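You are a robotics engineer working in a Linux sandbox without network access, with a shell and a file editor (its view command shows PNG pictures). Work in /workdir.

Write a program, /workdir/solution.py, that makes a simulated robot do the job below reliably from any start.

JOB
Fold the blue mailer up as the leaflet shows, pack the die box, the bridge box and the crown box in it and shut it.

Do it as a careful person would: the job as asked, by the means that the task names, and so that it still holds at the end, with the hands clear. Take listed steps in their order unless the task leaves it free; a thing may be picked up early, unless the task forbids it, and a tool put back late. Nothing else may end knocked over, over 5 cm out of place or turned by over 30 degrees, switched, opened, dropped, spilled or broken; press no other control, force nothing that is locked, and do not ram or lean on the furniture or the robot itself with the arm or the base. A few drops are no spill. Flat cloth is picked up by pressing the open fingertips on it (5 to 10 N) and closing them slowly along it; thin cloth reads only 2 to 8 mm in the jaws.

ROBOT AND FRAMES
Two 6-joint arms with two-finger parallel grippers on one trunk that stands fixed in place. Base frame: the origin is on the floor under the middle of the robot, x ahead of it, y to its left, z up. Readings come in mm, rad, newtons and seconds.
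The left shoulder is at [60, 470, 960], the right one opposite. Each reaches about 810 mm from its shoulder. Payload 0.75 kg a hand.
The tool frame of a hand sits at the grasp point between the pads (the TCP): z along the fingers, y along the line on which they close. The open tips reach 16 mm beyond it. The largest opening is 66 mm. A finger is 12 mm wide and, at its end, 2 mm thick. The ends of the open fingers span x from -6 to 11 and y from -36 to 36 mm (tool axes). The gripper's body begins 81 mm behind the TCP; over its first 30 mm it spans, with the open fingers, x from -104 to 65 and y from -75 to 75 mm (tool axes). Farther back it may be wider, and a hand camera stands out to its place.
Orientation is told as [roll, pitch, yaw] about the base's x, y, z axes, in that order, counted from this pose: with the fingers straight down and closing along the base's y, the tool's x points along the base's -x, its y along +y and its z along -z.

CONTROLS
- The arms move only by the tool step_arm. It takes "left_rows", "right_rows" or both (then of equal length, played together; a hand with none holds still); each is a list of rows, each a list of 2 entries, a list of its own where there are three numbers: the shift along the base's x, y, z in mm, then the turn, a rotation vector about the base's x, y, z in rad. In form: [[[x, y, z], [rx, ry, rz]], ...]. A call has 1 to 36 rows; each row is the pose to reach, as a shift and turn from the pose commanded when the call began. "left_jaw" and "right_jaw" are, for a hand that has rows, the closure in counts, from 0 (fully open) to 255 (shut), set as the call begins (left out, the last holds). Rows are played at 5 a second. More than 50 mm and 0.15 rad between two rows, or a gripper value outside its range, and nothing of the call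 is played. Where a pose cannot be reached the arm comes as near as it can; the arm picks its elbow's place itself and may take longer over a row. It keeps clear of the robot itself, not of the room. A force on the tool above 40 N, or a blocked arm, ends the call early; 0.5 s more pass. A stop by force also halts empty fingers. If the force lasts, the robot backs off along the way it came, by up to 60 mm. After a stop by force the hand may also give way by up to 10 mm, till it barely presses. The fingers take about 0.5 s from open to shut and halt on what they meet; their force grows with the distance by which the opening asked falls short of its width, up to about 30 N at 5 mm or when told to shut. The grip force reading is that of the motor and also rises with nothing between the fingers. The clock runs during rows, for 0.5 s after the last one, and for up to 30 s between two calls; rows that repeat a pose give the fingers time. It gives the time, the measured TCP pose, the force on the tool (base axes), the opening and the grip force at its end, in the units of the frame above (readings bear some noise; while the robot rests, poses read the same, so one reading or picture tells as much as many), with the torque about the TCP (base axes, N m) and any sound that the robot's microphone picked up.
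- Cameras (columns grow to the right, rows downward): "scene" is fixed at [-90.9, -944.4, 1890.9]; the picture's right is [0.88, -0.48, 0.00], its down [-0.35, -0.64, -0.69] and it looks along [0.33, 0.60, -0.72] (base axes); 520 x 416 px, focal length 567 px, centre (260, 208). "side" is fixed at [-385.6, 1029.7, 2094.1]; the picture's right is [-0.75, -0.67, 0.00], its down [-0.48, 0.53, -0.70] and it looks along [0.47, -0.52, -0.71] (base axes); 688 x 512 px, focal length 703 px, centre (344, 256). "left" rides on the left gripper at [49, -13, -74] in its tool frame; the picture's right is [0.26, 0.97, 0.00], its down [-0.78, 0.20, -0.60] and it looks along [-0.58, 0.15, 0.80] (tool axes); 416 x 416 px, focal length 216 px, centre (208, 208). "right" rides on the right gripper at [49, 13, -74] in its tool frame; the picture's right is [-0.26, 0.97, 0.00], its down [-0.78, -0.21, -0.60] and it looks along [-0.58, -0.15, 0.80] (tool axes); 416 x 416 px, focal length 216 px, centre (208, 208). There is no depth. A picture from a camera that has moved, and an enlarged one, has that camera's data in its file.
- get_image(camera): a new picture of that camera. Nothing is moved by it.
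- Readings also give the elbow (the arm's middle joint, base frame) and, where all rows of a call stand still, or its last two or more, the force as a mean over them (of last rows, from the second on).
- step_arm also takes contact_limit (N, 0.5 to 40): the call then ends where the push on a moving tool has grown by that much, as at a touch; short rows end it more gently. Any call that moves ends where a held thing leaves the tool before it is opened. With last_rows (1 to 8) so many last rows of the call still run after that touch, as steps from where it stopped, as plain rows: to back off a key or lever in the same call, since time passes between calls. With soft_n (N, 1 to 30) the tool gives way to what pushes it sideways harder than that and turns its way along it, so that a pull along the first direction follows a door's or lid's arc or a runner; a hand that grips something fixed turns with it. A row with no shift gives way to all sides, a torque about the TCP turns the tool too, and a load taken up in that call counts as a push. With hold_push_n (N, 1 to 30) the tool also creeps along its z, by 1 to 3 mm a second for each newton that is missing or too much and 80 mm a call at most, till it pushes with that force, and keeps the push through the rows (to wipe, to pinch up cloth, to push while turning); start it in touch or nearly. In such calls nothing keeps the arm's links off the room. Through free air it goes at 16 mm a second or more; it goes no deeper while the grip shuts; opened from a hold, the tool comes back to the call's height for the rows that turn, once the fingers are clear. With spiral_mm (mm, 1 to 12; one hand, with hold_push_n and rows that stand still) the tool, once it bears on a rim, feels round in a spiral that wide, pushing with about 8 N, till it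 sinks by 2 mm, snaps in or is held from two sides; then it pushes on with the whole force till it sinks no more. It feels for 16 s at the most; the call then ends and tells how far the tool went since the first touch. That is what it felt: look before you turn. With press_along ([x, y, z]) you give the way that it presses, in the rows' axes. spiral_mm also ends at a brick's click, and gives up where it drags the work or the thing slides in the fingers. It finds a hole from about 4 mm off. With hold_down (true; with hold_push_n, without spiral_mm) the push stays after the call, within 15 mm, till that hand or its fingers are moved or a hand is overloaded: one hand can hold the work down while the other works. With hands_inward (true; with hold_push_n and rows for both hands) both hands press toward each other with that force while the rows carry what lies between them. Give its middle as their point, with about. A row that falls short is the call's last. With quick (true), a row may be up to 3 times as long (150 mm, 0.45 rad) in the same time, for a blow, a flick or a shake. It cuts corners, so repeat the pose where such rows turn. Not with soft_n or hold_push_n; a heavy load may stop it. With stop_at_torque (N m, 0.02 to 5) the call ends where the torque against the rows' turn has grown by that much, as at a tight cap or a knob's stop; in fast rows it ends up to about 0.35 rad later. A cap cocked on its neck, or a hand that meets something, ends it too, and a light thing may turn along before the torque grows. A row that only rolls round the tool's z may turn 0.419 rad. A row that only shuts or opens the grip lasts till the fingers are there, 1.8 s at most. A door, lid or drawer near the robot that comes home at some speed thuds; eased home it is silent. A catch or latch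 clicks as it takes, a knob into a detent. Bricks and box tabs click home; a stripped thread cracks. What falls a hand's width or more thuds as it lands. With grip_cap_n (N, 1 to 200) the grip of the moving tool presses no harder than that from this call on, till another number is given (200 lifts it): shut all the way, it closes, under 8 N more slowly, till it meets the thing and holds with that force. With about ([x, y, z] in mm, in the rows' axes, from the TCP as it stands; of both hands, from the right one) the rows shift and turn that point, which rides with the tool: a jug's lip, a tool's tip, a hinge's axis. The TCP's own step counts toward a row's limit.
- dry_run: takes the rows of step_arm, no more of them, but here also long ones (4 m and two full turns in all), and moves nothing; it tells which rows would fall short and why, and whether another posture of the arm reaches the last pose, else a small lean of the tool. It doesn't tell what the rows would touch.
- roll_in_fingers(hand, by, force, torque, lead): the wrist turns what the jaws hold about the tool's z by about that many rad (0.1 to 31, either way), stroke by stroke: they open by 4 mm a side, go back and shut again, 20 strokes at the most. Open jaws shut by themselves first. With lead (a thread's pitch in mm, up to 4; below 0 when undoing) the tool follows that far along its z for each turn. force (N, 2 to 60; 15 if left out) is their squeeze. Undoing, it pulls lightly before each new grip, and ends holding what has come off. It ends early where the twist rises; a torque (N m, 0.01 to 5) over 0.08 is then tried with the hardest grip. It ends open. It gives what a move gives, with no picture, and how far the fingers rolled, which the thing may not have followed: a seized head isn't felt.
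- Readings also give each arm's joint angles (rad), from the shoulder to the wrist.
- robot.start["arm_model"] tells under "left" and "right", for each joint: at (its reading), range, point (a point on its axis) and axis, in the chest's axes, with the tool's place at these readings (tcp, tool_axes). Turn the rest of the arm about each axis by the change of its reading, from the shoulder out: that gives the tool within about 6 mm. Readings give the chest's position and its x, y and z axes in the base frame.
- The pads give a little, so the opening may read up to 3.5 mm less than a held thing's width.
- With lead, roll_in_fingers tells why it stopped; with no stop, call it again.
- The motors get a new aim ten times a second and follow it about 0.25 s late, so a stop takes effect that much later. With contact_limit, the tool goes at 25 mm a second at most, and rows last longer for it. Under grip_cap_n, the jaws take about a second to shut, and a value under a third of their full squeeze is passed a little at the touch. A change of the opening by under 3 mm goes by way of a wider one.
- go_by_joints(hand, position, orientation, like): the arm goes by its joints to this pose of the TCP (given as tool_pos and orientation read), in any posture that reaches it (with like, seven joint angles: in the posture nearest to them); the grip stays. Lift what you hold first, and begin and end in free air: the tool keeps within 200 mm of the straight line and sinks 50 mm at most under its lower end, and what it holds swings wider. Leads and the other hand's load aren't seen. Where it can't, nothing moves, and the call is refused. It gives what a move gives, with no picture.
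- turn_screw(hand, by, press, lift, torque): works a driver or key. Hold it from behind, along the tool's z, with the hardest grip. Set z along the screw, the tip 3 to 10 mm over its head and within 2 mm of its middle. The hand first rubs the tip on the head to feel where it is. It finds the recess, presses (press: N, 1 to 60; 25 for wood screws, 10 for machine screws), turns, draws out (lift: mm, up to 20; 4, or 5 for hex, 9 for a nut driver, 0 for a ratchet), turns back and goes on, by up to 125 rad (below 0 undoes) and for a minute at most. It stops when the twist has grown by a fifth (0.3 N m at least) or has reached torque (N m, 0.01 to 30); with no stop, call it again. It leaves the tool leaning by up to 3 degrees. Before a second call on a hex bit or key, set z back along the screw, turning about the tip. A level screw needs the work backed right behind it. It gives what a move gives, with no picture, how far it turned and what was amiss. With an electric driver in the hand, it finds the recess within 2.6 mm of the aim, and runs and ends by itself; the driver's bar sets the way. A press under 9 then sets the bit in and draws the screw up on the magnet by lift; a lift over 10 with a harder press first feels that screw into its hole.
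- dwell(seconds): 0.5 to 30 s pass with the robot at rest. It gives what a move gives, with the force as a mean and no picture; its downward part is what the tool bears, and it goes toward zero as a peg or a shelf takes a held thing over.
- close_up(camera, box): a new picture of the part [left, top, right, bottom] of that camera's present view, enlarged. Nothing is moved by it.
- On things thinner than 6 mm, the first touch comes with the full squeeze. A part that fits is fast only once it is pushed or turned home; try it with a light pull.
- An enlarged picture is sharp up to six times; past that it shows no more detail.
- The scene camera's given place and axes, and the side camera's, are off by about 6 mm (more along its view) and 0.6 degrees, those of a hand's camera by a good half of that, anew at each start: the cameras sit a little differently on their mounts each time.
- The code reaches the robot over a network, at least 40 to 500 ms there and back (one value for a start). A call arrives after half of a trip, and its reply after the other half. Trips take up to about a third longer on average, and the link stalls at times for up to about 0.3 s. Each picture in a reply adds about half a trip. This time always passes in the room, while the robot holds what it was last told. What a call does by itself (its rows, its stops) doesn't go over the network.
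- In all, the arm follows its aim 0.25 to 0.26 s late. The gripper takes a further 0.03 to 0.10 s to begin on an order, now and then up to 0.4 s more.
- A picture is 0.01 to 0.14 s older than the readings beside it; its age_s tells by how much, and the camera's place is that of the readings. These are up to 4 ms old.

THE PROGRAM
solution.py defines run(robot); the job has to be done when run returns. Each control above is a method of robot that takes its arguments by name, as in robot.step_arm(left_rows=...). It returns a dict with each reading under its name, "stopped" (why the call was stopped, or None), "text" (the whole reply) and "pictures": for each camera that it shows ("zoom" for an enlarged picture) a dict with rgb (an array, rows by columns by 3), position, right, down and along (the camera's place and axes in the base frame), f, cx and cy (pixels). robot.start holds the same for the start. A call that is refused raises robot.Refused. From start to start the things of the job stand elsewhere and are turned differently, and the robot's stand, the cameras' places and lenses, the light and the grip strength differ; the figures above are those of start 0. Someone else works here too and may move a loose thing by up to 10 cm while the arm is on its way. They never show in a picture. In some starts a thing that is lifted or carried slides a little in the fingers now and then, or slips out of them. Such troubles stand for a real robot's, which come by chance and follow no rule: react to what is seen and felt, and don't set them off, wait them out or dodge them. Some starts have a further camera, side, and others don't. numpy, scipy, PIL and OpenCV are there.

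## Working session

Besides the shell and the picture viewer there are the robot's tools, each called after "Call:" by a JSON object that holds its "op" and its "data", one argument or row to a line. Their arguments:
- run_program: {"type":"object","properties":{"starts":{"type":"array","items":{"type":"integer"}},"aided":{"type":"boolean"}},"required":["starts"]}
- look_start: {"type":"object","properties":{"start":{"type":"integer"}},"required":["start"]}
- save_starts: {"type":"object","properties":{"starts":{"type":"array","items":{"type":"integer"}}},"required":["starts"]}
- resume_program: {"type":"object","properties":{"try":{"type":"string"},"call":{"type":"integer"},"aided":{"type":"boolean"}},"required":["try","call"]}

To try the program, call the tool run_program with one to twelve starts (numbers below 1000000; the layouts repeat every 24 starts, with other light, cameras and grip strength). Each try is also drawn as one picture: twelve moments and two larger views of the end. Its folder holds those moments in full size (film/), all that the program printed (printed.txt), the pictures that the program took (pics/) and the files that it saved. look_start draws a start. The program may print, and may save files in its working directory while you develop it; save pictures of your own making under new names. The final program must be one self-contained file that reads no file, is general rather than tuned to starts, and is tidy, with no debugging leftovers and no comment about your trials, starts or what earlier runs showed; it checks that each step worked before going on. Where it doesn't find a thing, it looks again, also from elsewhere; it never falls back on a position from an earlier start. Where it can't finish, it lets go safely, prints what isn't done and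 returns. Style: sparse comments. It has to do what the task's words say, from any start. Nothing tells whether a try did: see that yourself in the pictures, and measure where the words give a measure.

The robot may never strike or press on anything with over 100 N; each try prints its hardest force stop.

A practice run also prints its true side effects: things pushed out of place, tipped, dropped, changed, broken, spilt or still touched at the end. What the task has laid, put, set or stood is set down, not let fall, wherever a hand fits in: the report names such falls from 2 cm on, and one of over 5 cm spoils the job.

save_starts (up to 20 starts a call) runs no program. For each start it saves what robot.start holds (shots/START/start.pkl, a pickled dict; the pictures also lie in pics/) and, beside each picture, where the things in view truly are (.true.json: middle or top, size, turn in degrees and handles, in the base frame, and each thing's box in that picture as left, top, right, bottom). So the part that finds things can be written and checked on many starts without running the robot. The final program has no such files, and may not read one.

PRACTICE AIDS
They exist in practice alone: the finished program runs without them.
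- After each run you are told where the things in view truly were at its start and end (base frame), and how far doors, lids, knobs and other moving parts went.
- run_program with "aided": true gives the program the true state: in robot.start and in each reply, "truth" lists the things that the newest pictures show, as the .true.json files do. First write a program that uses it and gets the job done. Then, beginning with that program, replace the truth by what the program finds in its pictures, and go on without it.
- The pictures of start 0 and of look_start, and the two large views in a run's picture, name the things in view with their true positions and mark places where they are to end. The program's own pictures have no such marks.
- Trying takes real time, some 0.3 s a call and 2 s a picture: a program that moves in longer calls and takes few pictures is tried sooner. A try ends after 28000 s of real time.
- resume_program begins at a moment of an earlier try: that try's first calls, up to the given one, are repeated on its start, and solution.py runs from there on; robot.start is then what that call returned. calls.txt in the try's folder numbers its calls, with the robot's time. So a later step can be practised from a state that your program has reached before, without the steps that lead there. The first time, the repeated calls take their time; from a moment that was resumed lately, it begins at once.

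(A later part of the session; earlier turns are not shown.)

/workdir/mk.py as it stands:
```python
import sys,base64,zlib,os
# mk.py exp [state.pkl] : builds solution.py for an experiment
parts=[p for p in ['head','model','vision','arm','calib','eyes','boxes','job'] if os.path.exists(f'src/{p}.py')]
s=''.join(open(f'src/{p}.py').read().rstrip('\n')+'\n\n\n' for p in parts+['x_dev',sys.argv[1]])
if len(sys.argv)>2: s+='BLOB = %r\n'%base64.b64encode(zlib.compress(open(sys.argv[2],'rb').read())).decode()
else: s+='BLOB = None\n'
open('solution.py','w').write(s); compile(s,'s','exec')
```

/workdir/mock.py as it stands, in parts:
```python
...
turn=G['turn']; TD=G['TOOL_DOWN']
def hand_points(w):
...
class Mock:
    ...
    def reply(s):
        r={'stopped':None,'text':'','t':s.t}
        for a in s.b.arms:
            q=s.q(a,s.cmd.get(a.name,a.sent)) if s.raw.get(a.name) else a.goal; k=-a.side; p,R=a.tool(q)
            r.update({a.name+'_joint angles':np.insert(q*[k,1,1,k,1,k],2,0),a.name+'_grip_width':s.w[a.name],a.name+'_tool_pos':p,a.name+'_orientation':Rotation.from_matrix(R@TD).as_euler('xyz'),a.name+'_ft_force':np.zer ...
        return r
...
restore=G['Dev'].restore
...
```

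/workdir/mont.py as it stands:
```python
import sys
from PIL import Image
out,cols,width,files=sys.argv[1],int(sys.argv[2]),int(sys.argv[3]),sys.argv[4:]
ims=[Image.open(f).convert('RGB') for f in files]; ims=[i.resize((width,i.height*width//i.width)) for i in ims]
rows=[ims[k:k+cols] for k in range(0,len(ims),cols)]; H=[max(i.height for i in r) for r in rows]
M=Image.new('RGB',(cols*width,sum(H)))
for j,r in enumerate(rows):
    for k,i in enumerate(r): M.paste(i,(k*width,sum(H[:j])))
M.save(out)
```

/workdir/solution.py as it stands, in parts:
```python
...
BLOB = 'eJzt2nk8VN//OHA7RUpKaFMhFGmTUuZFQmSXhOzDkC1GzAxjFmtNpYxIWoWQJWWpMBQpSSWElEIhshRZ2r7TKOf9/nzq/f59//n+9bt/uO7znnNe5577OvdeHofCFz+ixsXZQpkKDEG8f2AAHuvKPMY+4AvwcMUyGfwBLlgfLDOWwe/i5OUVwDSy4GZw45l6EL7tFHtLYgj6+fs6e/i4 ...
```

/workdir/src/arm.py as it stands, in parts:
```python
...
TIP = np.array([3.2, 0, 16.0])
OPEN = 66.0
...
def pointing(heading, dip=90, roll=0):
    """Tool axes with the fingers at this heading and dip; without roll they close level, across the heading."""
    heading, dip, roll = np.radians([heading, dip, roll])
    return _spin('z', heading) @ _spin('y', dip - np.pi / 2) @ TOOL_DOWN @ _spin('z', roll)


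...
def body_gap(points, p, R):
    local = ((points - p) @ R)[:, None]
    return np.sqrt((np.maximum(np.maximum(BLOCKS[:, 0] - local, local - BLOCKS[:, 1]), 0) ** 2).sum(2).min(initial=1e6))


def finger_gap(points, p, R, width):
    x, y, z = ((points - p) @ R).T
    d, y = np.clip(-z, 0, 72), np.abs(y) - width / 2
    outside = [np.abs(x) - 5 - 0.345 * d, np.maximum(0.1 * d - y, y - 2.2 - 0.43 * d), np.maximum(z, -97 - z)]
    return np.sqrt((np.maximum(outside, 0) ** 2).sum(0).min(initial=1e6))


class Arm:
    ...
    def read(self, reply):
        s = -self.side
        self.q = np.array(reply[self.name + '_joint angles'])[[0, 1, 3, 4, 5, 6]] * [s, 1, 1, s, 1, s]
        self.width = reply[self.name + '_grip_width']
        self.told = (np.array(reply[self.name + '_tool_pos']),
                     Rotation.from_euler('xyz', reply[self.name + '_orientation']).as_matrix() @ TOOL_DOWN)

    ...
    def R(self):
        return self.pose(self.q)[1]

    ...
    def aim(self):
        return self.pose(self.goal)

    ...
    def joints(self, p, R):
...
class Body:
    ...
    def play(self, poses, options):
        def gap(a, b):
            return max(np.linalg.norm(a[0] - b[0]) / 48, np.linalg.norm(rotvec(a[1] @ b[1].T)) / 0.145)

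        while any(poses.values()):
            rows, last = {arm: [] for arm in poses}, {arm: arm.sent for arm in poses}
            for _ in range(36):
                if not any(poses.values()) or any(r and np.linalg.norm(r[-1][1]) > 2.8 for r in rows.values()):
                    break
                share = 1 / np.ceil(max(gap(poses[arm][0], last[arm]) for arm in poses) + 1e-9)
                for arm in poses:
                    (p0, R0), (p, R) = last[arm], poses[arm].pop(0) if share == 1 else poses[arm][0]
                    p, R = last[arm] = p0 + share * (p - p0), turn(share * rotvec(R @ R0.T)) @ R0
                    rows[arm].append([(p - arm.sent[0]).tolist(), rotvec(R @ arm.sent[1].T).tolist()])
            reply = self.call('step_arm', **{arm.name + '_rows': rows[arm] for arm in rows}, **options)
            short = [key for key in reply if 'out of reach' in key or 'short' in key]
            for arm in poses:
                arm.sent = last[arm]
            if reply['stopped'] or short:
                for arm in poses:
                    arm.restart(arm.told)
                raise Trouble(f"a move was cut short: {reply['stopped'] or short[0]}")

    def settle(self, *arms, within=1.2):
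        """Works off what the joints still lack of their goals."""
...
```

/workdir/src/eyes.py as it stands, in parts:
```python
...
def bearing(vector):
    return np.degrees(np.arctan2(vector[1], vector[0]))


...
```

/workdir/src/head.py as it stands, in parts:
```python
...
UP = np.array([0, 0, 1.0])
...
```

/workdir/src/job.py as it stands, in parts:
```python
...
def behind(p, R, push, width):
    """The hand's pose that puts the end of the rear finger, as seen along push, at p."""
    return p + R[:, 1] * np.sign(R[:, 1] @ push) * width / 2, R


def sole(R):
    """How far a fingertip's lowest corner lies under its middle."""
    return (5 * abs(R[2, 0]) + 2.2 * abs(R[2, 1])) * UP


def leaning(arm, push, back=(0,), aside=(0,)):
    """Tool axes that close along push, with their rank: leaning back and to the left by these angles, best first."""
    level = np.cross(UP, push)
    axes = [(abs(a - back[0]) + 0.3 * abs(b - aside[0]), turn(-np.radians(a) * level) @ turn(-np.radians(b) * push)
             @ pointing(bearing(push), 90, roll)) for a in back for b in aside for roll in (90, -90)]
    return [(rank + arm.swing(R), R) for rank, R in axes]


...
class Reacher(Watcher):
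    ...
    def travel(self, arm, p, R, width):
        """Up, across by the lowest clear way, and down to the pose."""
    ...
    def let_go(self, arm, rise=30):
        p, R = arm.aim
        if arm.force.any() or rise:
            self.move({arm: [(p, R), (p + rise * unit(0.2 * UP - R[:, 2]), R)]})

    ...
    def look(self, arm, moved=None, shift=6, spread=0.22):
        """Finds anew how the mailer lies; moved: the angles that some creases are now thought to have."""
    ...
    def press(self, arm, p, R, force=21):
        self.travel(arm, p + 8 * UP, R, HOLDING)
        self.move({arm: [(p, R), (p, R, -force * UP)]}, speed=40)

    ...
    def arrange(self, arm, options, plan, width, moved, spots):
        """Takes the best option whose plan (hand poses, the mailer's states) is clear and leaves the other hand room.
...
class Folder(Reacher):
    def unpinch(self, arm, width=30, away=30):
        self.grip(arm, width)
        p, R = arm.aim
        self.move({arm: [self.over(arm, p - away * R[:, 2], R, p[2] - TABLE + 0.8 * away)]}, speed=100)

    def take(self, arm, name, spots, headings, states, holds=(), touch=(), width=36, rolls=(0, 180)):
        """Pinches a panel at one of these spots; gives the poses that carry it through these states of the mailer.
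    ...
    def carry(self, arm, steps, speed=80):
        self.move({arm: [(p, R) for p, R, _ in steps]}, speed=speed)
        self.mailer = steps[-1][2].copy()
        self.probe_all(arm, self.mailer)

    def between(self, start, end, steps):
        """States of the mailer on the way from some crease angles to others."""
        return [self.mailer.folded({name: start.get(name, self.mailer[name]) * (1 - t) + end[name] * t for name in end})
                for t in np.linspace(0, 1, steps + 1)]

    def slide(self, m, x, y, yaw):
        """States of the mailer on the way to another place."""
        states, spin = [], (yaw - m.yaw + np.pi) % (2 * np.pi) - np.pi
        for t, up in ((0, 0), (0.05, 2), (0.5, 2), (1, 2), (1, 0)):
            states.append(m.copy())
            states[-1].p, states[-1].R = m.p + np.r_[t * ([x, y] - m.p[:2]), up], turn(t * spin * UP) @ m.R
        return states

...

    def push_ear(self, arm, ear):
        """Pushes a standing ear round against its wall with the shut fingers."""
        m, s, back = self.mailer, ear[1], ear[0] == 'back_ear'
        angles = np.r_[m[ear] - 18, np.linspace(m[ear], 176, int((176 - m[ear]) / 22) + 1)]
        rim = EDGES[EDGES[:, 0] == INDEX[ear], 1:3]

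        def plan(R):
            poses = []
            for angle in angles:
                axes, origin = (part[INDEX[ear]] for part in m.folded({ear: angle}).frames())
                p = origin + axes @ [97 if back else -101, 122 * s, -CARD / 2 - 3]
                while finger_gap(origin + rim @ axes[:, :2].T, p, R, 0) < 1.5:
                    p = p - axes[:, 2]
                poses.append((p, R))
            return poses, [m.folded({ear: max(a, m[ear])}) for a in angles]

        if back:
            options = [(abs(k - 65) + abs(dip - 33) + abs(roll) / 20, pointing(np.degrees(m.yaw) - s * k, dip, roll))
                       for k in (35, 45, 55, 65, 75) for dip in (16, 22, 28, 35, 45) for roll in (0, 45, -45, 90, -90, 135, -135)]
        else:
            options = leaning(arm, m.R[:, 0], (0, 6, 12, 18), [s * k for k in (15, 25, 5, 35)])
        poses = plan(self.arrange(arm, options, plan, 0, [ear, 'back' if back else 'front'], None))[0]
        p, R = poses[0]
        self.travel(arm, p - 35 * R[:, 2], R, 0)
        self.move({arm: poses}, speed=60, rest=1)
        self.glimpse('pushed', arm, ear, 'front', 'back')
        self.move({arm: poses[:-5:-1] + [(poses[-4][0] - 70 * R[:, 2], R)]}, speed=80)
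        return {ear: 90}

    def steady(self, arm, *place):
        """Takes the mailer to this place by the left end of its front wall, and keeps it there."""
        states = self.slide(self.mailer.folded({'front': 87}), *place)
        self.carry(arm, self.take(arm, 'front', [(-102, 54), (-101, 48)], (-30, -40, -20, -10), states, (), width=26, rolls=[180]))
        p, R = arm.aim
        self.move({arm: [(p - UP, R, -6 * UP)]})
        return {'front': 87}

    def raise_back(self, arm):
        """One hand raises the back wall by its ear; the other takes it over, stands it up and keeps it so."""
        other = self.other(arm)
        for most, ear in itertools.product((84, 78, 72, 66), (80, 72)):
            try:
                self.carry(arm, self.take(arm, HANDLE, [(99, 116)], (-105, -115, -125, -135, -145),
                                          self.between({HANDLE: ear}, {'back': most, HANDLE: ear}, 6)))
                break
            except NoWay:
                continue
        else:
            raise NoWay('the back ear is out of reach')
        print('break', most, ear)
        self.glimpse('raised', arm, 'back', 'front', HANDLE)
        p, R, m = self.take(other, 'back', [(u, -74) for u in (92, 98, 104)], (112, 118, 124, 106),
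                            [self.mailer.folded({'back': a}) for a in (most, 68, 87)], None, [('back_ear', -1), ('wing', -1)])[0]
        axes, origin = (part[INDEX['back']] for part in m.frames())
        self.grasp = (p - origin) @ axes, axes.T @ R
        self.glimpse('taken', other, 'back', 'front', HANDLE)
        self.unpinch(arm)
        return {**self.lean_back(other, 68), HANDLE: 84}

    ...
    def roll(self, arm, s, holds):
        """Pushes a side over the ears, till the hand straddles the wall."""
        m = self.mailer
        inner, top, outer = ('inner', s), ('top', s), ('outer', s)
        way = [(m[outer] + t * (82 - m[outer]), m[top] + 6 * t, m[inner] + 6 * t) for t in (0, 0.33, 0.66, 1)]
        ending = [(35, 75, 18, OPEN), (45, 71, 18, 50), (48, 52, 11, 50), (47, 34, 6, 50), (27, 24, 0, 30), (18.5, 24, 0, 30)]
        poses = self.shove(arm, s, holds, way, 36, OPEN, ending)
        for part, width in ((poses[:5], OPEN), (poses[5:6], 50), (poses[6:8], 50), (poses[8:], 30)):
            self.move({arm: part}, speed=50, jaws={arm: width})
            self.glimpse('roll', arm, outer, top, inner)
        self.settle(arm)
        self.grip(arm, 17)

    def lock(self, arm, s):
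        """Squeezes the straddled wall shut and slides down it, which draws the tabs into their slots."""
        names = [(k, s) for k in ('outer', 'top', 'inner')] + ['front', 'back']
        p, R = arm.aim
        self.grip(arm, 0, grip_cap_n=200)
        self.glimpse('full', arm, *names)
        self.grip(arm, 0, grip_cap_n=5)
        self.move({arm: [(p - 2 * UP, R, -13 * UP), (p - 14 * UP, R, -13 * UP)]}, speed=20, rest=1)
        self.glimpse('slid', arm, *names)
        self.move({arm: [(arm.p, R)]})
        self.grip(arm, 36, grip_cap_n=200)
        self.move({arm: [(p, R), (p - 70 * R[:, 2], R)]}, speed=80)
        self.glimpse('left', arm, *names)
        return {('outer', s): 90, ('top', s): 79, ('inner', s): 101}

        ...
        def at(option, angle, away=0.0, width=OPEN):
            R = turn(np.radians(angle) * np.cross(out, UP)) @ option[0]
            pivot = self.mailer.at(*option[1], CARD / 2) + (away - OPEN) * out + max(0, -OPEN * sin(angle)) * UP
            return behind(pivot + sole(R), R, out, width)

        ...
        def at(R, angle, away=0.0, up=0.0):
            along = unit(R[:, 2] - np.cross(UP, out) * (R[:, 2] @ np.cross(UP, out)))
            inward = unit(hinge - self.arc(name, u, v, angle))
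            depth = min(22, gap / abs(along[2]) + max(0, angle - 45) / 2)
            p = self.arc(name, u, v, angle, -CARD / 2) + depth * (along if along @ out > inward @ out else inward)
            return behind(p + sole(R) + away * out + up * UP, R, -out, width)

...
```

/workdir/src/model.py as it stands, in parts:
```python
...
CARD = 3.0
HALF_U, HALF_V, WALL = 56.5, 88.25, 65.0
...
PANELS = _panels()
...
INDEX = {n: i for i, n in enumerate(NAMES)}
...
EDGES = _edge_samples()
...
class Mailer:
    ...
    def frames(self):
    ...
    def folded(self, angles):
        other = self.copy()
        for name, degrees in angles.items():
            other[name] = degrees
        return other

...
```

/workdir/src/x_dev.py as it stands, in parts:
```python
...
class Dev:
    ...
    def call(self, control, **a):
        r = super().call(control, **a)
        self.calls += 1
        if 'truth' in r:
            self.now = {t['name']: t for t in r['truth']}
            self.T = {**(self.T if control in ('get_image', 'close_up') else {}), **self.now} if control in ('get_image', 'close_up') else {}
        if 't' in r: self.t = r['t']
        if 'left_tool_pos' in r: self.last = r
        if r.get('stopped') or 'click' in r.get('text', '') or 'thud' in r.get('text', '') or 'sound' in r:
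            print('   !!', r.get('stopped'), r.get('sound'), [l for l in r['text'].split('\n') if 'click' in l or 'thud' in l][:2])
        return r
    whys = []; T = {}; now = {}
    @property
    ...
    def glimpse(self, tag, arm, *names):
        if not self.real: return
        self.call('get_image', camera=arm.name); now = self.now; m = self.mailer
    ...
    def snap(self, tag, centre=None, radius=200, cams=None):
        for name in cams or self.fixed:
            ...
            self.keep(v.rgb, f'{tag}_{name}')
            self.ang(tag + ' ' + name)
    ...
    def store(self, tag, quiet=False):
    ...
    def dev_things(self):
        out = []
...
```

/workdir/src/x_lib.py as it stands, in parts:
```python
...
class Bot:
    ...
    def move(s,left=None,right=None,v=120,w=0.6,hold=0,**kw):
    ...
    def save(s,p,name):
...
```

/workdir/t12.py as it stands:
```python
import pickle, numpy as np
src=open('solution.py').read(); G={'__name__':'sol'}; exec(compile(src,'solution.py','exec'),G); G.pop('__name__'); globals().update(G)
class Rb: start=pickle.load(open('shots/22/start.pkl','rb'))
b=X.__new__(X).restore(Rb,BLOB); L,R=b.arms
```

Call:
{"op": "resume_program", "data": {
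  "try": "100_start22",
  "call": 339,
  "aided": true
}}

```text
start 22: the program ran to its end; ended at 704 s after 34 calls; force stops 0; side effects: case mailer front is still touched; picture: runs/101_start22/film.png
truly, at the start (base frame, mm): blue mailer middle [374.0, 163.0, 741.0], turned -80.0 degrees; die box middle [587.0, -188.0, 755.0], turned -87.0 degrees; blue mailer inside top [378.0, 164.0, 743.0], turned -80.0 degrees; bridge box middle [502.0, -183.0, 754.0], turned -94.0 degrees; crown box middle [422.0, -178.0, 754.0], turned -100.0 degrees; blue mailer front wall middle [286.0, 148.0, 741.0], turned to 0.0 degrees (shut 90.0, open 0.0); blue mailer right front ear middle [306.0, 40.0, 741.0], turned to -0.0 degrees (shut 90.0, open 0.0); blue mailer right outer wall middle [395.0, 44.0, 741.0], turned to -0.0 degrees (shut 90.0, open 0.0); blue mailer right wall top middle [401.0, 9.0, 741.0], turned to 0.0 degrees (shut 90.0, open 0.0); blue mailer back wall middle [461.0, 179.0, 741.0], turned to 0.0 degrees (shut 90.0, open 0.0); blue mailer left front ear middle [268.0, 256.0, 741.0], turned to -0.0 degrees (shut 90.0, open 0.0); blue mailer right back ear middle [479.0, 70.0, 741.0], turned to 0.0 degrees (shut 90.0, open 0.0); blue mailer left outer wall middle [353.0, 282.0, 741.0], turned to -0.0 degrees (shut 90.0, open 0.0); blue mailer right inner wall middle [407.0, -26.0, 741.0], turned to 0.0 degrees (shut 90.0, open 0.0); blue mailer left wall top middle [346.0, 318.0, 741.0], turned to 0.0 degrees (shut 90.0, open 0.0); blue mailer left back ear middle [441.0, 287.0, 741.0], turned to 0.0 degrees (shut 90.0, open 0.0)
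truly, at the end (base frame, mm): blue mailer middle [369.0, 118.0, 741.0], turned -85.0 degrees; die box middle [587.0, -188.0, 755.0], turned -87.0 degrees; blue mailer inside top [373.0, 118.0, 743.0], turned -85.0 degrees; bridge box middle [502.0, -183.0, 754.0], turned -94.0 degrees; crown box middle [422.0, -178.0, 754.0], turned -100.0 degrees; blue mailer left front ear middle [327.0, 199.0, 774.0], turned to 89.5 degrees (shut 90.0, open 0.0); blue mailer left wall top middle [361.0, 202.0, 807.0], turned to 82.7 degrees (shut 90.0, open 0.0); blue mailer left inner wall middle [361.0, 199.0, 775.0], turned to 96.6 degrees (shut 90.0, open 0.0); blue mailer front wall middle [310.0, 112.0, 774.0], turned to 85.6 degrees (shut 90.0, open 0.0); blue mailer left outer wall middle [361.0, 206.0, 774.0], turned to 89.6 degrees (shut 90.0, open 0.0); blue mailer right wall top middle [377.0, 33.0, 807.0], turned to 86.8 degrees (shut 90.0, open 0.0); blue mailer left back ear middle [396.0, 206.0, 775.0], turned to 89.5 degrees (shut 90.0, open 0.0); blue mailer right lid wing middle [448.0, 23.0, 861.0], turned to 0.4 degrees (shut 90.0, open 0.0); blue mailer lid middle [439.0, 124.0, 861.0], turned to -0.4 degrees (shut 90.0, open 0.0); blue mailer right front ear middle [343.0, 30.0, 774.0], turned to 89.5 degrees (shut 90.0, open 0.0); blue mailer right inner wall middle [376.0, 37.0, 775.0], turned to 92.5 degrees (shut 90.0, open 0.0)
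truly, parts that move: blue mailer front wall turns from 90 (shut) to 0 (open) degrees: 0 at the start, 0 to 86.5 on the way, 85.6 at the end; blue mailer right front ear turns from 90 (shut) to 0 (open) degrees: -0 at the start, -0 to 89.9 on the way, 89.5 at the end; blue mailer right outer wall turns from 90 (shut) to 0 (open) degrees: -0 at the start, -0 to 91.2 on the way, 89.5 at the end; blue mailer right wall top turns from 90 (shut) to 0 (open) degrees: 0 at the start, 0 to 88.8 on the way, 86.8 at the end; blue mailer back wall turns from 90 (shut) to 0 (open) degrees: 0 at the start, 0 to 88.7 on the way, 83.4 at the end; blue mailer left front ear turns from 90 (shut) to 0 (open) degrees: -0 at the start, -0 to 89.5 on the way, 89.5 at the end; blue mailer right back ear turns from 90 (shut) to 0 (open) degrees: 0 at the start, -2.4 to 172 on the way, 89.4 at the end; blue mailer left outer wall turns from 90 (shut) to 0 (open) degrees: -0 at the start, -0 to 89.6 on the way, 89.6 at the end
  deep #345 at[ -7.  -82.3  10.6] e[-1.   2.3  0.4] F[-3.  0.  5.] w26.2 [369.0, 119.0, 741.0] 89.0 86.8 78.8
  full #347 at[ -5.4 -87.6  10.1] e[ 0.6 -3.  -0.1] F[2. 7. 8.] w9.5 [370.0, 119.0, 742.0] 89.9 70.2 109.8
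  cap #349 at[ -5.3 -87.7  10.1] e[ 0.7 -3.1 -0.1] F[-0.  3.  7.] w10.1 [370.0, 119.0, 742.0] 89.9 71.2 108.8
   !! None None ['heard: click, click']
  slid #351 at[-10.  -88.5   1.3] e[-4.  -3.9 -1.9] F[-4. -2. 18.] w10.7 [369.0, 118.0, 741.0] 89.6 80.2 99.9
  left #355 at[ -18.2 -100.5   85.2] e[ 4.4 -5.  -2.6] F[10. 13. -3.] w36.3 [369.0, 117.0, 742.0] 89.6 79.7 99.6
  saw z22 #360 t674 [369.9 116.4] 5.0 e[ 0.9 -0.6 -0.5] 0.0 0.50 lfe=83(90) lbe=80(90) lt=86(83) li=93(97) ro=90 rt=85(80) ri=101
     right z[0.17, 0.0, -0.98]>[0.17, 0.0, -0.98] x[-0.  1.  0.] other at[-61.1  57.   44.4] z[0.05, -0.34, -0.94] x[-0.  -0.9  0.3] gap 50
  seat #367 at[ -7.8 -83.2  66.6] e[-1.8  1.8  0.3] F[ 6.  5. 24.] w0.1 [369.0, 118.0, 741.0] 86.3 85.6 None
  saw z23 #373 t702 [369.9 117. ] 5.0 e[ 0.9 -1.   0.5] -0.0 0.50 lfe=83(90) lbe=80(90) lt=86(83) li=93(97) ri=96(92)
```

```bash
cd /workdir
python - <<'E'
s=open('src/job.py').read()
s=s.replace("(27, 24, 0, 30), (18.5, 24, 0, 30)]","(27, 24, 0, 30), (18.5, 11, 0, 30)]")
s=s.replace("(p - 14 * UP, R, -13 * UP)]","(p - 6 * UP, R, -13 * UP)]").replace("self.move({arm: [(p, R), (p - 70 * R[:, 2], R)]}, speed=80)","self.move({arm: [(p, R), (p - 80 * R[:, 2], R)]}, speed=80)")
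open('src/job.py','w').write(s)
E
python mont.py m.png 2 640 runs/101_start22/z23_look.png 2>/dev/null; python -c "
from PIL import Image
a=Image.open('runs/101_start22/z23_look.png'); print(a.size); a.save('m.png')"; ls *.png start0/pics
```

```text
(1495, 416)
m.png
o.png

start0/pics:
000_left.json
000_left.png
000_right.json
000_right.png
000_scene.json
000_scene.png
000_side.json
000_side.png
```

View /workdir/m.png

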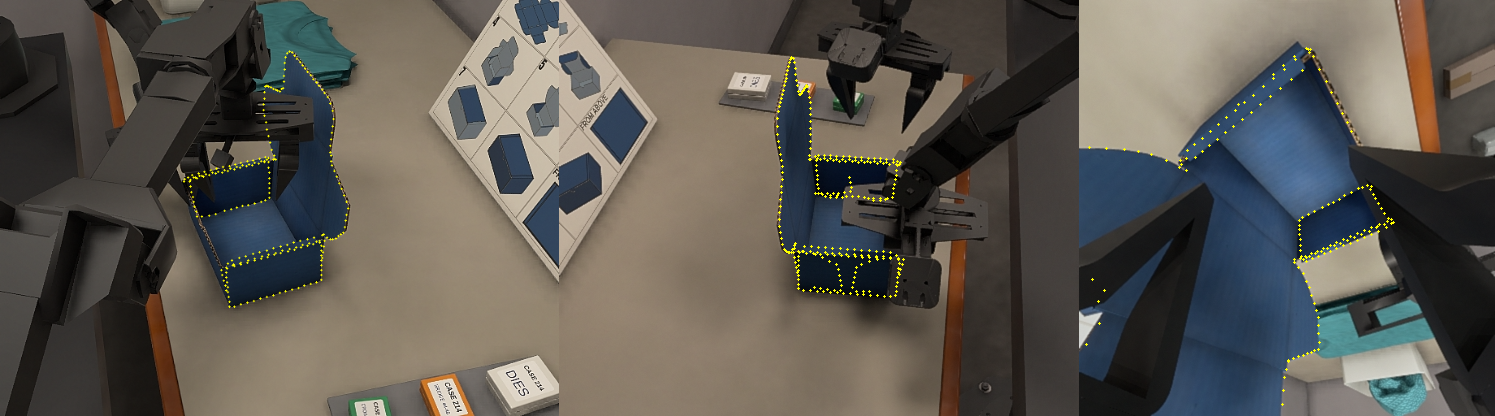

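```bash
cd /workdir; python - <<'E'
s=open('src/job.py').read()
a=s.index("    def push_ear(self, arm, ear):"); b=s.index("    def raise_back(self, arm):")
new='''    def push_round(self, arm, flap):
        """Pushes a standing ear or wing round against its wall with the shut fingers."""
        m, (kind, s) = self.mailer, flap
        angles = np.r_[m[flap] - 18, np.linspace(m[flap], 176, int((176 - m[flap]) / 22) + 1)]
        rim, spot = EDGES[EDGES[:, 0] == INDEX[flap], 1:3], {'front_ear': -101, 'back_ear': 97, 'wing': 178}[kind]
        give = np.interp(angles, (m[flap], m[flap] + 20, 176), (0, 8, -11)) * (kind == 'wing')
        states = [m.folded({flap: angle, 'lid': m['lid'] + bend}) for angle, bend in zip(angles, give)]

        def plan(R):
            poses = []
            for state in states:
                axes, origin = (part[INDEX[flap]] for part in state.frames())
                p = origin + axes @ [spot, 122 * s, -CARD / 2 - 3]
                while finger_gap(origin + rim @ axes[:, :2].T, p, R, 0) < 1.5:
                    p = p - axes[:, 2]
                poses.append((p, R))
            return poses, [m] + states[1:]

        if kind == 'front_ear':
            options = leaning(arm, m.R[:, 0], (0, 6, 12, 18), [s * k for k in (15, 25, 5, 35)])
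        else:
            best = 65 if kind == 'back_ear' else 55
            options = [(abs(k - best) + abs(dip - 33) + abs(roll) / 20, pointing(np.degrees(m.yaw) - s * k, dip, roll))
                       for k in (35, 45, 55, 65, 75) for dip in (16, 22, 28, 35, 45) for roll in (0, 45, -45, 90, -90, 135, -135)]
        poses = plan(self.arrange(arm, options, plan, 0, [flap, PANELS[flap][0]], None))[0]
        p, R = poses[0]
        self.travel(arm, p - 35 * R[:, 2], R, 0)
        self.move({arm: poses}, speed=60, rest=1)
        self.glimpse('pushed', arm, flap, 'lid', 'back')
        self.move({arm: poses[:-5:-1] + [(poses[-4][0] - 70 * R[:, 2], R)]}, speed=80)
        return {flap: 90}

    def steady(self, arm, *place):
        """Takes the mailer to this place by one end of its front wall, and keeps it there."""
        s, states = arm.side, self.slide(self.mailer.folded({'front': 87}), *place)
        self.carry(arm, self.take(arm, 'front', [(-102, 54 * s), (-101, 48 * s)], [-s * k for k in (30, 40, 20, 10)], states, (),
                                  width=26, rolls=[90 + 90 * s]))
        p, R = arm.aim
        self.move({arm: [(p - UP, R, -6 * UP)]})
        return {'front': 87}

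    def fold_tuck(self, arm):
        """Folds the tuck flap no further than it has to go: its spring is what keeps the lid shut."""
        s, states = arm.side, self.between({}, {'lid': -4, 'tuck': 95}, 6)
        steps = self.take(arm, 'tuck', [(258, 58 * s)], [-s * k for k in (90, 100, 80, 110, 70)], states, None, width=40)
        self.carry(arm, steps)
        self.glimpse('tuck', arm, 'tuck', 'lid', 'back')
        self.carry(arm, steps[:2:-1])
        self.unpinch(arm, 24, 40)
        return {'tuck': 47, 'lid': 0}

    def pin(self, arm):
        """Holds the mailer down by the ridge of a side, clear of the wing."""
        m, s = self.mailer, arm.side

        def plan(R):
            p = m.at(0, 83.5 * s, WALL + 1.5) + sole(R)
            return [(p + 10 * UP, R), (p - UP, R)], [m, m]

        options = leaning(arm, -s * m.R[:, 1], (38, 32, 45, 55), (0, 10, -10, 20, -20))
        above, on = plan(self.arrange(arm, options, plan, 0, [(k, s) for k in ('outer', 'top', 'inner', 'front_ear', 'back_ear', 'wing')], None))[0]
        self.travel(arm, *above, 0)
        self.settle(arm)
        self.move({arm: [(*on, -4 * UP), (*on, -12 * UP)]}, speed=20)

    def shut(self, arm):
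        """The front finger leads the tuck flap in behind the front wall; then the rear one presses the lid down."""
        m, back = self.mailer, self.mailer.R[:, 0]
        level, start = 180 - m['back'], m['lid']
        way = [(start, m['tuck'] - 22), (start, m['tuck']), (start + 4, 66)]
        way += [(level - gape, tuck) for gape, tuck in ((78, 74), (66, 77), (55, 82), (44, 92), (34, 100), (28, 99), (22, 95)) if level - gape > start + 8]
        states = [m.folded({'lid': lid, 'tuck': tuck}) for lid, tuck in way]

        def plan(R):
            poses = []
            for state in states:
                tip = state.on('tuck', 231.3 + 34, 10, -CARD / 2)
                axes, origin = (part[INDEX['lid']] for part in state.frames())
                for lean in range(0, 30, 2):
                    pose = behind(tip + sole(R), turn(np.radians(lean) * np.cross(back, UP)) @ R, back, OPEN)
                    if (origin - (2 * pose[0] - tip - 2 * sole(R))) @ axes[:, 2] > CARD / 2:
                        break
                poses.append(pose)
            poses.append(behind(m.at(-50, 10, WALL + 5) + sole(R), turn(np.radians(-3) * np.cross(back, UP)) @ R, back, OPEN))
            return poses, [m] + states[1:] + [m.folded({'lid': level - 3, 'tuck': 85})]

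        options = leaning(arm, back, (0,), (0, 8, -8, 16))
        poses = plan(self.arrange(arm, options, plan, OPEN, ['tuck', 'lid', 'front'], None))[0]
        self.travel(arm, *poses[0], OPEN)
        for k in range(1, len(poses)):
            self.move({arm: poses[k:k + 1]}, speed=50)
            self.glimpse('shut', arm, 'lid', 'tuck', ('wing', 1), ('wing', -1), 'front', 'back')
            if k > len(poses) - 5: self.snap('s', cams=['side'])
        self.let_go(arm, 40)
        return {'lid': level - 3, 'tuck': 85}

    def press_lid(self, arm):
        m = self.mailer
        R = pointing(bearing(m.p - arm.shoulder), 80)
        self.press(arm, m.at(-25, 0, WALL) + sole(R), R, 6)
        self.glimpse('press', arm, 'lid', 'tuck', 'front', 'back')
        self.let_go(arm, 40)
        return {'lid': 180 - m['back']}

'''
open('src/job.py','w').write(s[:a]+new+s[b:])
E
cat > src/e45.py <<'E'
class X(Dev, Job): pass
def run(robot):
    b = X.__new__(X).restore(robot, BLOB); L, R = b.arms
    b.T = {}; b.dev_things(); b.probing = 1
    if not b.real: b.peek = b.snap = lambda *a, **k: 0
    b.look(R, b.fold_tuck(R))
    b.look(R, b.push_round(R, ('wing', -1)))
    b.unpinch(L); b.look(L, {'front': 84})
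    b.look(L, b.steady(R, 368, 120, .1))
    b.look(L, b.push_round(L, ('wing', 1)))
    b.unpinch(R); b.look(L, {'front': 84})
    b.pin(R); b.store('pinned')
    moved = b.shut(L); b.let_go(R); b.look(L, moved)
    b.look(L, b.press_lid(L))
E
python mk.py e45 runs/101_start22/state_373.pkl; python mock.py 2>&1 | grep -v "^  File\|^    [a-z~]" | cut -c1-170 | tail -26
```

```text
     right z[-0.02, 0.98, -0.17]>[0.17, 0.98, -0.02] x[0.1 0.2 1. ] other at[-61.3  56.3  44.4] z[0.05, -0.34, -0.94] x[-0.  -0.9  0.3] gap 102
  look t 29
     right z[0.35, 0.74, -0.57]>[0.35, 0.74, -0.57] x[-0.2 -0.5 -0.8] other at[-61.3  56.3  44.4] z[0.05, -0.34, -0.94] x[-0.  -0.9  0.3] gap 100
  look t 47
  look t 57
       Counter({"body ('wing', -1)": 5, "finger ('top', -1)": 1, "finger ('front_ear', -1)": 1, "finger ('inner', -1)": 1})
Traceback (most recent call last):
sol.NoWay: the hands cannot get at the front
```

```bash
cd /workdir; python - <<'E'
s=open('src/job.py').read()
s=s.replace("s, states = arm.side, self.slide(self.mailer.folded({'front': 87}), *place)","s, front = arm.side, 84 if self.mailer['outer', -1] > 80 else 87\n        states = self.slide(self.mailer.folded({'front': front}), *place)").replace("        return {'front': 87}\n","        return {'front': front}\n")
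open('src/job.py','w').write(s)
E
python mk.py e45 runs/101_start22/state_373.pkl; python mock.py 2>&1 | grep -v "^  File\|^    [a-z~]\|^      *[~^]" | cut -c1-170 | tail -26
```

```text
     right z[-0.02, 0.98, -0.17]>[0.17, 0.98, -0.02] x[0.1 0.2 1. ] other at[-61.3  56.3  44.4] z[0.05, -0.34, -0.94] x[-0.  -0.9  0.3] gap 102
  look t 29
     right z[0.35, 0.74, -0.57]>[0.35, 0.74, -0.57] x[-0.2 -0.5 -0.8] other at[-61.3  56.3  44.4] z[0.05, -0.34, -0.94] x[-0.  -0.9  0.3] gap 100
  look t 47
  look t 57
  look t 71
     left z[0.47, -0.67, -0.57]>[0.47, -0.67, -0.57] x[-0.3  0.5 -0.8] other at[-61.3 -54.   44.3] z[0.1, 0.34, -0.93] x[-0.   0.9  0.3] gap 83
  look t 90
  look t 94
     right z[0.0, 0.62, -0.79]>[0.0, 0.62, -0.79] x[-1. -0. -0.] other at[-36.7  75.6 181.6] z[0.04, -0.08, -1.0] x[-0.5  0.9 -0.1] gap 114
     left z[0.0, -0.14, -0.99]>[-0.05, -0.14, -0.99] x[-0.  -1.   0.1] other at[ -0.  -83.5  66.9] z[0.0, 0.62, -0.79] x[-1. -0. -0.] gap 42
   MOCK call 421 left body near tuck
   MOCK call 422 left body near tuck
   MOCK call 423 left body near tuck
   MOCK call 424 left body near tuck
   MOCK call 425 left body near tuck
   MOCK call 426 left body near tuck
   MOCK call 427 left body near tuck
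  look t 132
  look t 142
```

Call:
{"op": "resume_program", "data": {
  "try": "101_start22",
  "call": 373,
  "aided": true
}}

```text
start 22: the program crashed; ended at 814 s after 54 calls; force stops 0; side effects: none; picture: runs/102_start22/film.png
truly, at the start (base frame, mm): blue mailer middle [374.0, 163.0, 741.0], turned -80.0 degrees; die box middle [587.0, -188.0, 755.0], turned -87.0 degrees; blue mailer inside top [378.0, 164.0, 743.0], turned -80.0 degrees; bridge box middle [502.0, -183.0, 754.0], turned -94.0 degrees; crown box middle [422.0, -178.0, 754.0], turned -100.0 degrees; blue mailer front wall middle [286.0, 148.0, 741.0], turned to 0.0 degrees (shut 90.0, open 0.0); blue mailer right front ear middle [306.0, 40.0, 741.0], turned to -0.0 degrees (shut 90.0, open 0.0); blue mailer right outer wall middle [395.0, 44.0, 741.0], turned to -0.0 degrees (shut 90.0, open 0.0); blue mailer right wall top middle [401.0, 9.0, 741.0], turned to 0.0 degrees (shut 90.0, open 0.0); blue mailer back wall middle [461.0, 179.0, 741.0], turned to 0.0 degrees (shut 90.0, open 0.0); blue mailer left front ear middle [268.0, 256.0, 741.0], turned to -0.0 degrees (shut 90.0, open 0.0); blue mailer right back ear middle [479.0, 70.0, 741.0], turned to 0.0 degrees (shut 90.0, open 0.0); blue mailer left outer wall middle [353.0, 282.0, 741.0], turned to -0.0 degrees (shut 90.0, open 0.0); blue mailer right inner wall middle [407.0, -26.0, 741.0], turned to 0.0 degrees (shut 90.0, open 0.0); blue mailer left wall top middle [346.0, 318.0, 741.0], turned to 0.0 degrees (shut 90.0, open 0.0); blue mailer left back ear middle [441.0, 287.0, 741.0], turned to 0.0 degrees (shut 90.0, open 0.0)
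truly, at the end (base frame, mm): blue mailer middle [369.0, 121.0, 741.0], turned -84.0 degrees; die box middle [587.0, -188.0, 755.0], turned -87.0 degrees; blue mailer inside top [373.0, 121.0, 743.0], turned -84.0 degrees; bridge box middle [502.0, -183.0, 754.0], turned -94.0 degrees; crown box middle [422.0, -178.0, 754.0], turned -100.0 degrees; blue mailer right front ear middle [342.0, 32.0, 775.0], turned to 89.4 degrees (shut 90.0, open 0.0); blue mailer front wall middle [309.0, 115.0, 773.0], turned to 83.6 degrees (shut 90.0, open 0.0); blue mailer right wall top middle [377.0, 36.0, 807.0], turned to 87.1 degrees (shut 90.0, open 0.0); blue mailer right inner wall middle [377.0, 40.0, 775.0], turned to 92.3 degrees (shut 90.0, open 0.0); blue mailer right outer wall middle [377.0, 33.0, 774.0], turned to 89.5 degrees (shut 90.0, open 0.0); blue mailer right back ear middle [412.0, 39.0, 775.0], turned to 89.4 degrees (shut 90.0, open 0.0); blue mailer left lid wing middle [408.0, 201.0, 864.0], turned to 93.2 degrees (shut 90.0, open 0.0); blue mailer tuck flap middle [428.0, 127.0, 937.0], turned to 46.4 degrees (shut 90.0, open 0.0); blue mailer right lid wing middle [423.0, 50.0, 864.0], turned to 93.1 degrees (shut 90.0, open 0.0); blue mailer left wall top middle [360.0, 206.0, 807.0], turned to 82.6 degrees (shut 90.0, open 0.0); blue mailer back wall middle [428.0, 127.0, 774.0], turned to 83.6 degrees (shut 90.0, open 0.0)
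truly, parts that move: blue mailer front wall turns from 90 (shut) to 0 (open) degrees: 0 at the start, 0 to 86.2 on the way, 83.6 at the end; blue mailer right front ear turns from 90 (shut) to 0 (open) degrees: -0 at the start, -0 to 90.1 on the way, 89.4 at the end; blue mailer right outer wall turns from 90 (shut) to 0 (open) degrees: -0 at the start, -0 to 90.4 on the way, 89.5 at the end; blue mailer right wall top turns from 90 (shut) to 0 (open) degrees: 0 at the start, 0 to 87.3 on the way, 87.1 at the end; blue mailer back wall turns from 90 (shut) to 0 (open) degrees: 0 at the start, 0 to 83.8 on the way, 83.6 at the end; blue mailer left front ear turns from 90 (shut) to 0 (open) degrees: -0 at the start, -0 to 89.5 on the way, 89.4 at the end; blue mailer right back ear turns from 90 (shut) to 0 (open) degrees: 0 at the start, 0 to 90.9 on the way, 89.4 at the end; blue mailer left outer wall turns from 90 (shut) to 0 (open) degrees: -0 at the start, -0 to 89.6 on the way, 89.6 at the end
     right z[-0.02, 0.98, -0.17]>[0.17, 0.98, -0.02] x[0.1 0.2 1. ] other at[-61.3  56.3  44.4] z[0.05, -0.34, -0.94] x[-0.  -0.9  0.3] gap 102
  tuck #380 at[ 54.  -55.  176.3] e[-4.1  3.   1.2] F[-0. -1.  5.] w1.7 [371.0, 119.0, 742.0] 91.7 -1.9 83.6
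  saw z24 #388 t734 [371.  118.8] 5.9 e[ 1.  -0.2 -0.5] -0.1 0.59 tu=47? lbe=80(90) lt=87(83) li=93(97) ri=97(92)
     right z[0.35, 0.74, -0.57]>[0.35, 0.74, -0.57] x[-0.2 -0.5 -0.8] other at[-61.6  55.6  44.4] z[0.05, -0.34, -0.94] x[-0.  -0.9  0.3] gap 99
  pushed #392 at[ 66.3 -28.8 120.8] e[-4.8  3.  -0.3] F[-9. -7.  5.] w0.4 [372.0, 121.0, 742.0] 172.0 -5.2 83.6
  saw z25 #398 t756 [372.7 119.6] 6.7 e[ 1.7 -1.4 -0.5] -0.3 0.55 lbe=80(90) lt=87(83) li=93(97) rw=91(93) ri=97(92)
  saw z26 #406 t769 [370.9 121. ] 6.4 e[ 0.9 -1.   0.5] -0.6 0.57 lt=87(83)
  saw z27 #416 t787 [367.  119.9] 5.5 e[-1.  -1.1 -1.5] -0.5 0.54 lfe=83(90) lt=87(83) li=92(97)
     left z[0.47, -0.67, -0.57]>[0.47, -0.67, -0.57] x[-0.3  0.5 -0.8] other at[-60.  -54.3  44.3] z[0.1, 0.34, -0.93] x[-0.   0.9  0.3] gap 83
  pushed #420 at[ 68.8  31.1 120.1] e[-3.7 -0.7 -0.8] F[-8.  4.  3.] w0.0 [370.0, 119.0, 741.0] 172.0 -5.5 None
  saw z28 #426 t809 [369.7 118.3] 4.3 e[-0.3 -1.7 -0.5] -0.7 0.55 fr=82 lw=91(93) lt=87(83)
Traceback (most recent call last):
  File "solution.py", line 1773, in run
    b.unpinch(R); b.look(L, {'front': 84})
    ~~~~~~~~~^^^
  File "solution.py", line 1128, in unpinch
    self.grip(arm, width)
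    ~~~~~~~~~^^^^^^^^^^^^
  File "solution.py", line 723, in grip
    self.move({arm: [(*arm.aim, arm.force)]}, jaws={arm: width}, rest=1, **options)
    ~~~~~~~~~^^^^^^^^^^^^^^^^^^^^^^^^^^^^^^^^^^^^^^^^^^^^^^^^^^^^^^^^^^^^^^^^^^^^^^
  File "solution.py", line 681, in move
    self.play(poses, options)
    ~~~~~~~~~^^^^^^^^^^^^^^^^
  File "solution.py", line 704, in play
    raise Trouble(f"a move was cut short: {reply['stopped'] or short[0]}")
<run_path>.Trouble: a move was cut short: right hand out of reach, approached as far as the arm can
```

```bash
cd /workdir; tail -5 runs/102_start22/calls.txt | cut -c1-400; python mk.py e45 runs/102_start22/state_426.pkl; cat > t40.py <<'E'
exec(open('t12.py').read())
for a in b.arms: print(a.name, np.round(a.q,2).tolist(), np.round(a.goal,2).tolist(), a.p, a.aim[0], a.force, a.sent[0], a.told[0], np.round(a.joints(a.sent[0]+a.sent[1]@TIP,a.sent[1]),2).tolist())
h=hand_points(*L.aim,66); print(body_gap(h,*R.aim), finger_gap(h,*R.aim,30))
E
python t40.py; python mont.py m.png 1 900 runs/102_start22/z28_look.png
```

```text
423 809.2 s step_arm
424 809.6 s close_up
425 810.3 s close_up
426 810.9 s get_image
427 814.0 s step_arm
left [-0.8, 0.1, 1.86, -0.02, 1.11, 0.28] [-0.8, 0.1, 1.86, -0.02, 1.11, 0.27] [321.8 192.5 922.9] [322.9 191.4 923.1] [0. 0. 0.] [326.2 189.9 946.4] [322.9 195.2 938.9] [-0.79, 0.09, 1.85, -0.02, 1.12, 0.38]
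right [1.09, 0.76, 1.32, 0.17, 0.71, 2.43] [1.09, 0.77, 1.32, 0.18, 0.71, 2.43] [312.4  61.  787.4] [312.4  60.2 785.8] [ 0.  0. -6.] [306.8  52.3 796.5] [310.3  55.7 802.6] [1.09, 0.77, 1.32, 0.18, 0.71, 2.43]
85.82125525049929 119.3850734914113
```

View /workdir/m.png

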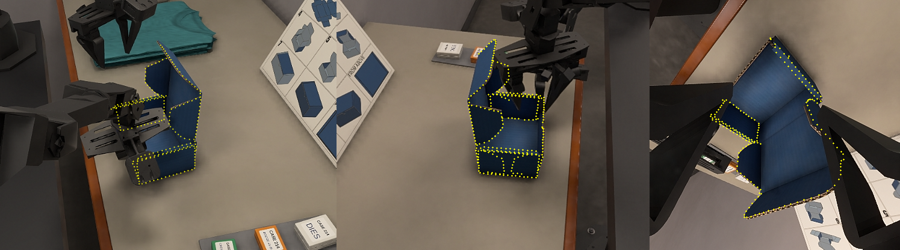

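```bash
cd /workdir; python - <<'E'
s=open('src/x_dev.py').read()
s=s.replace("        return r\n    whys","        if any('out of reach' in k or 'short' in k for k in r): print('   !! SHORT', self.calls + 0, {k: v for k, v in r.items() if 'reach' in k or 'short' in k}, [(a.p - a.aim[0]) for a in self.arms], r['text'][:300].replace('\\n', '|'))\n        return r\n    whys")
open('src/x_dev.py','w').write(s)
s=open('src/arm.py').read()
s=s.replace("            if reply['stopped'] or short:\n","            if reply['stopped'] or short and any(np.linalg.norm(arm.told[0] - arm.sent[0]) > 20 for arm in poses):\n")
open('src/arm.py','w').write(s)
E
cat > src/e45.py <<'E'
class X(Dev, Job): pass
def run(robot):
    b = X.__new__(X).restore(robot, BLOB); L, R = b.arms
    b.T = {}; b.dev_things(); b.probing = 1
    if not b.real: b.peek = b.snap = lambda *a, **k: 0
    b.unpinch(R); b.look(L, {'front': 84})
    b.pin(R); b.store('pinned')
    moved = b.shut(L); b.let_go(R); b.look(L, moved)
    b.look(L, b.press_lid(L))
E
python mk.py e45 runs/102_start22/state_426.pkl; python mock.py 2>&1 | tail -1
```

```text
  look t 51
```

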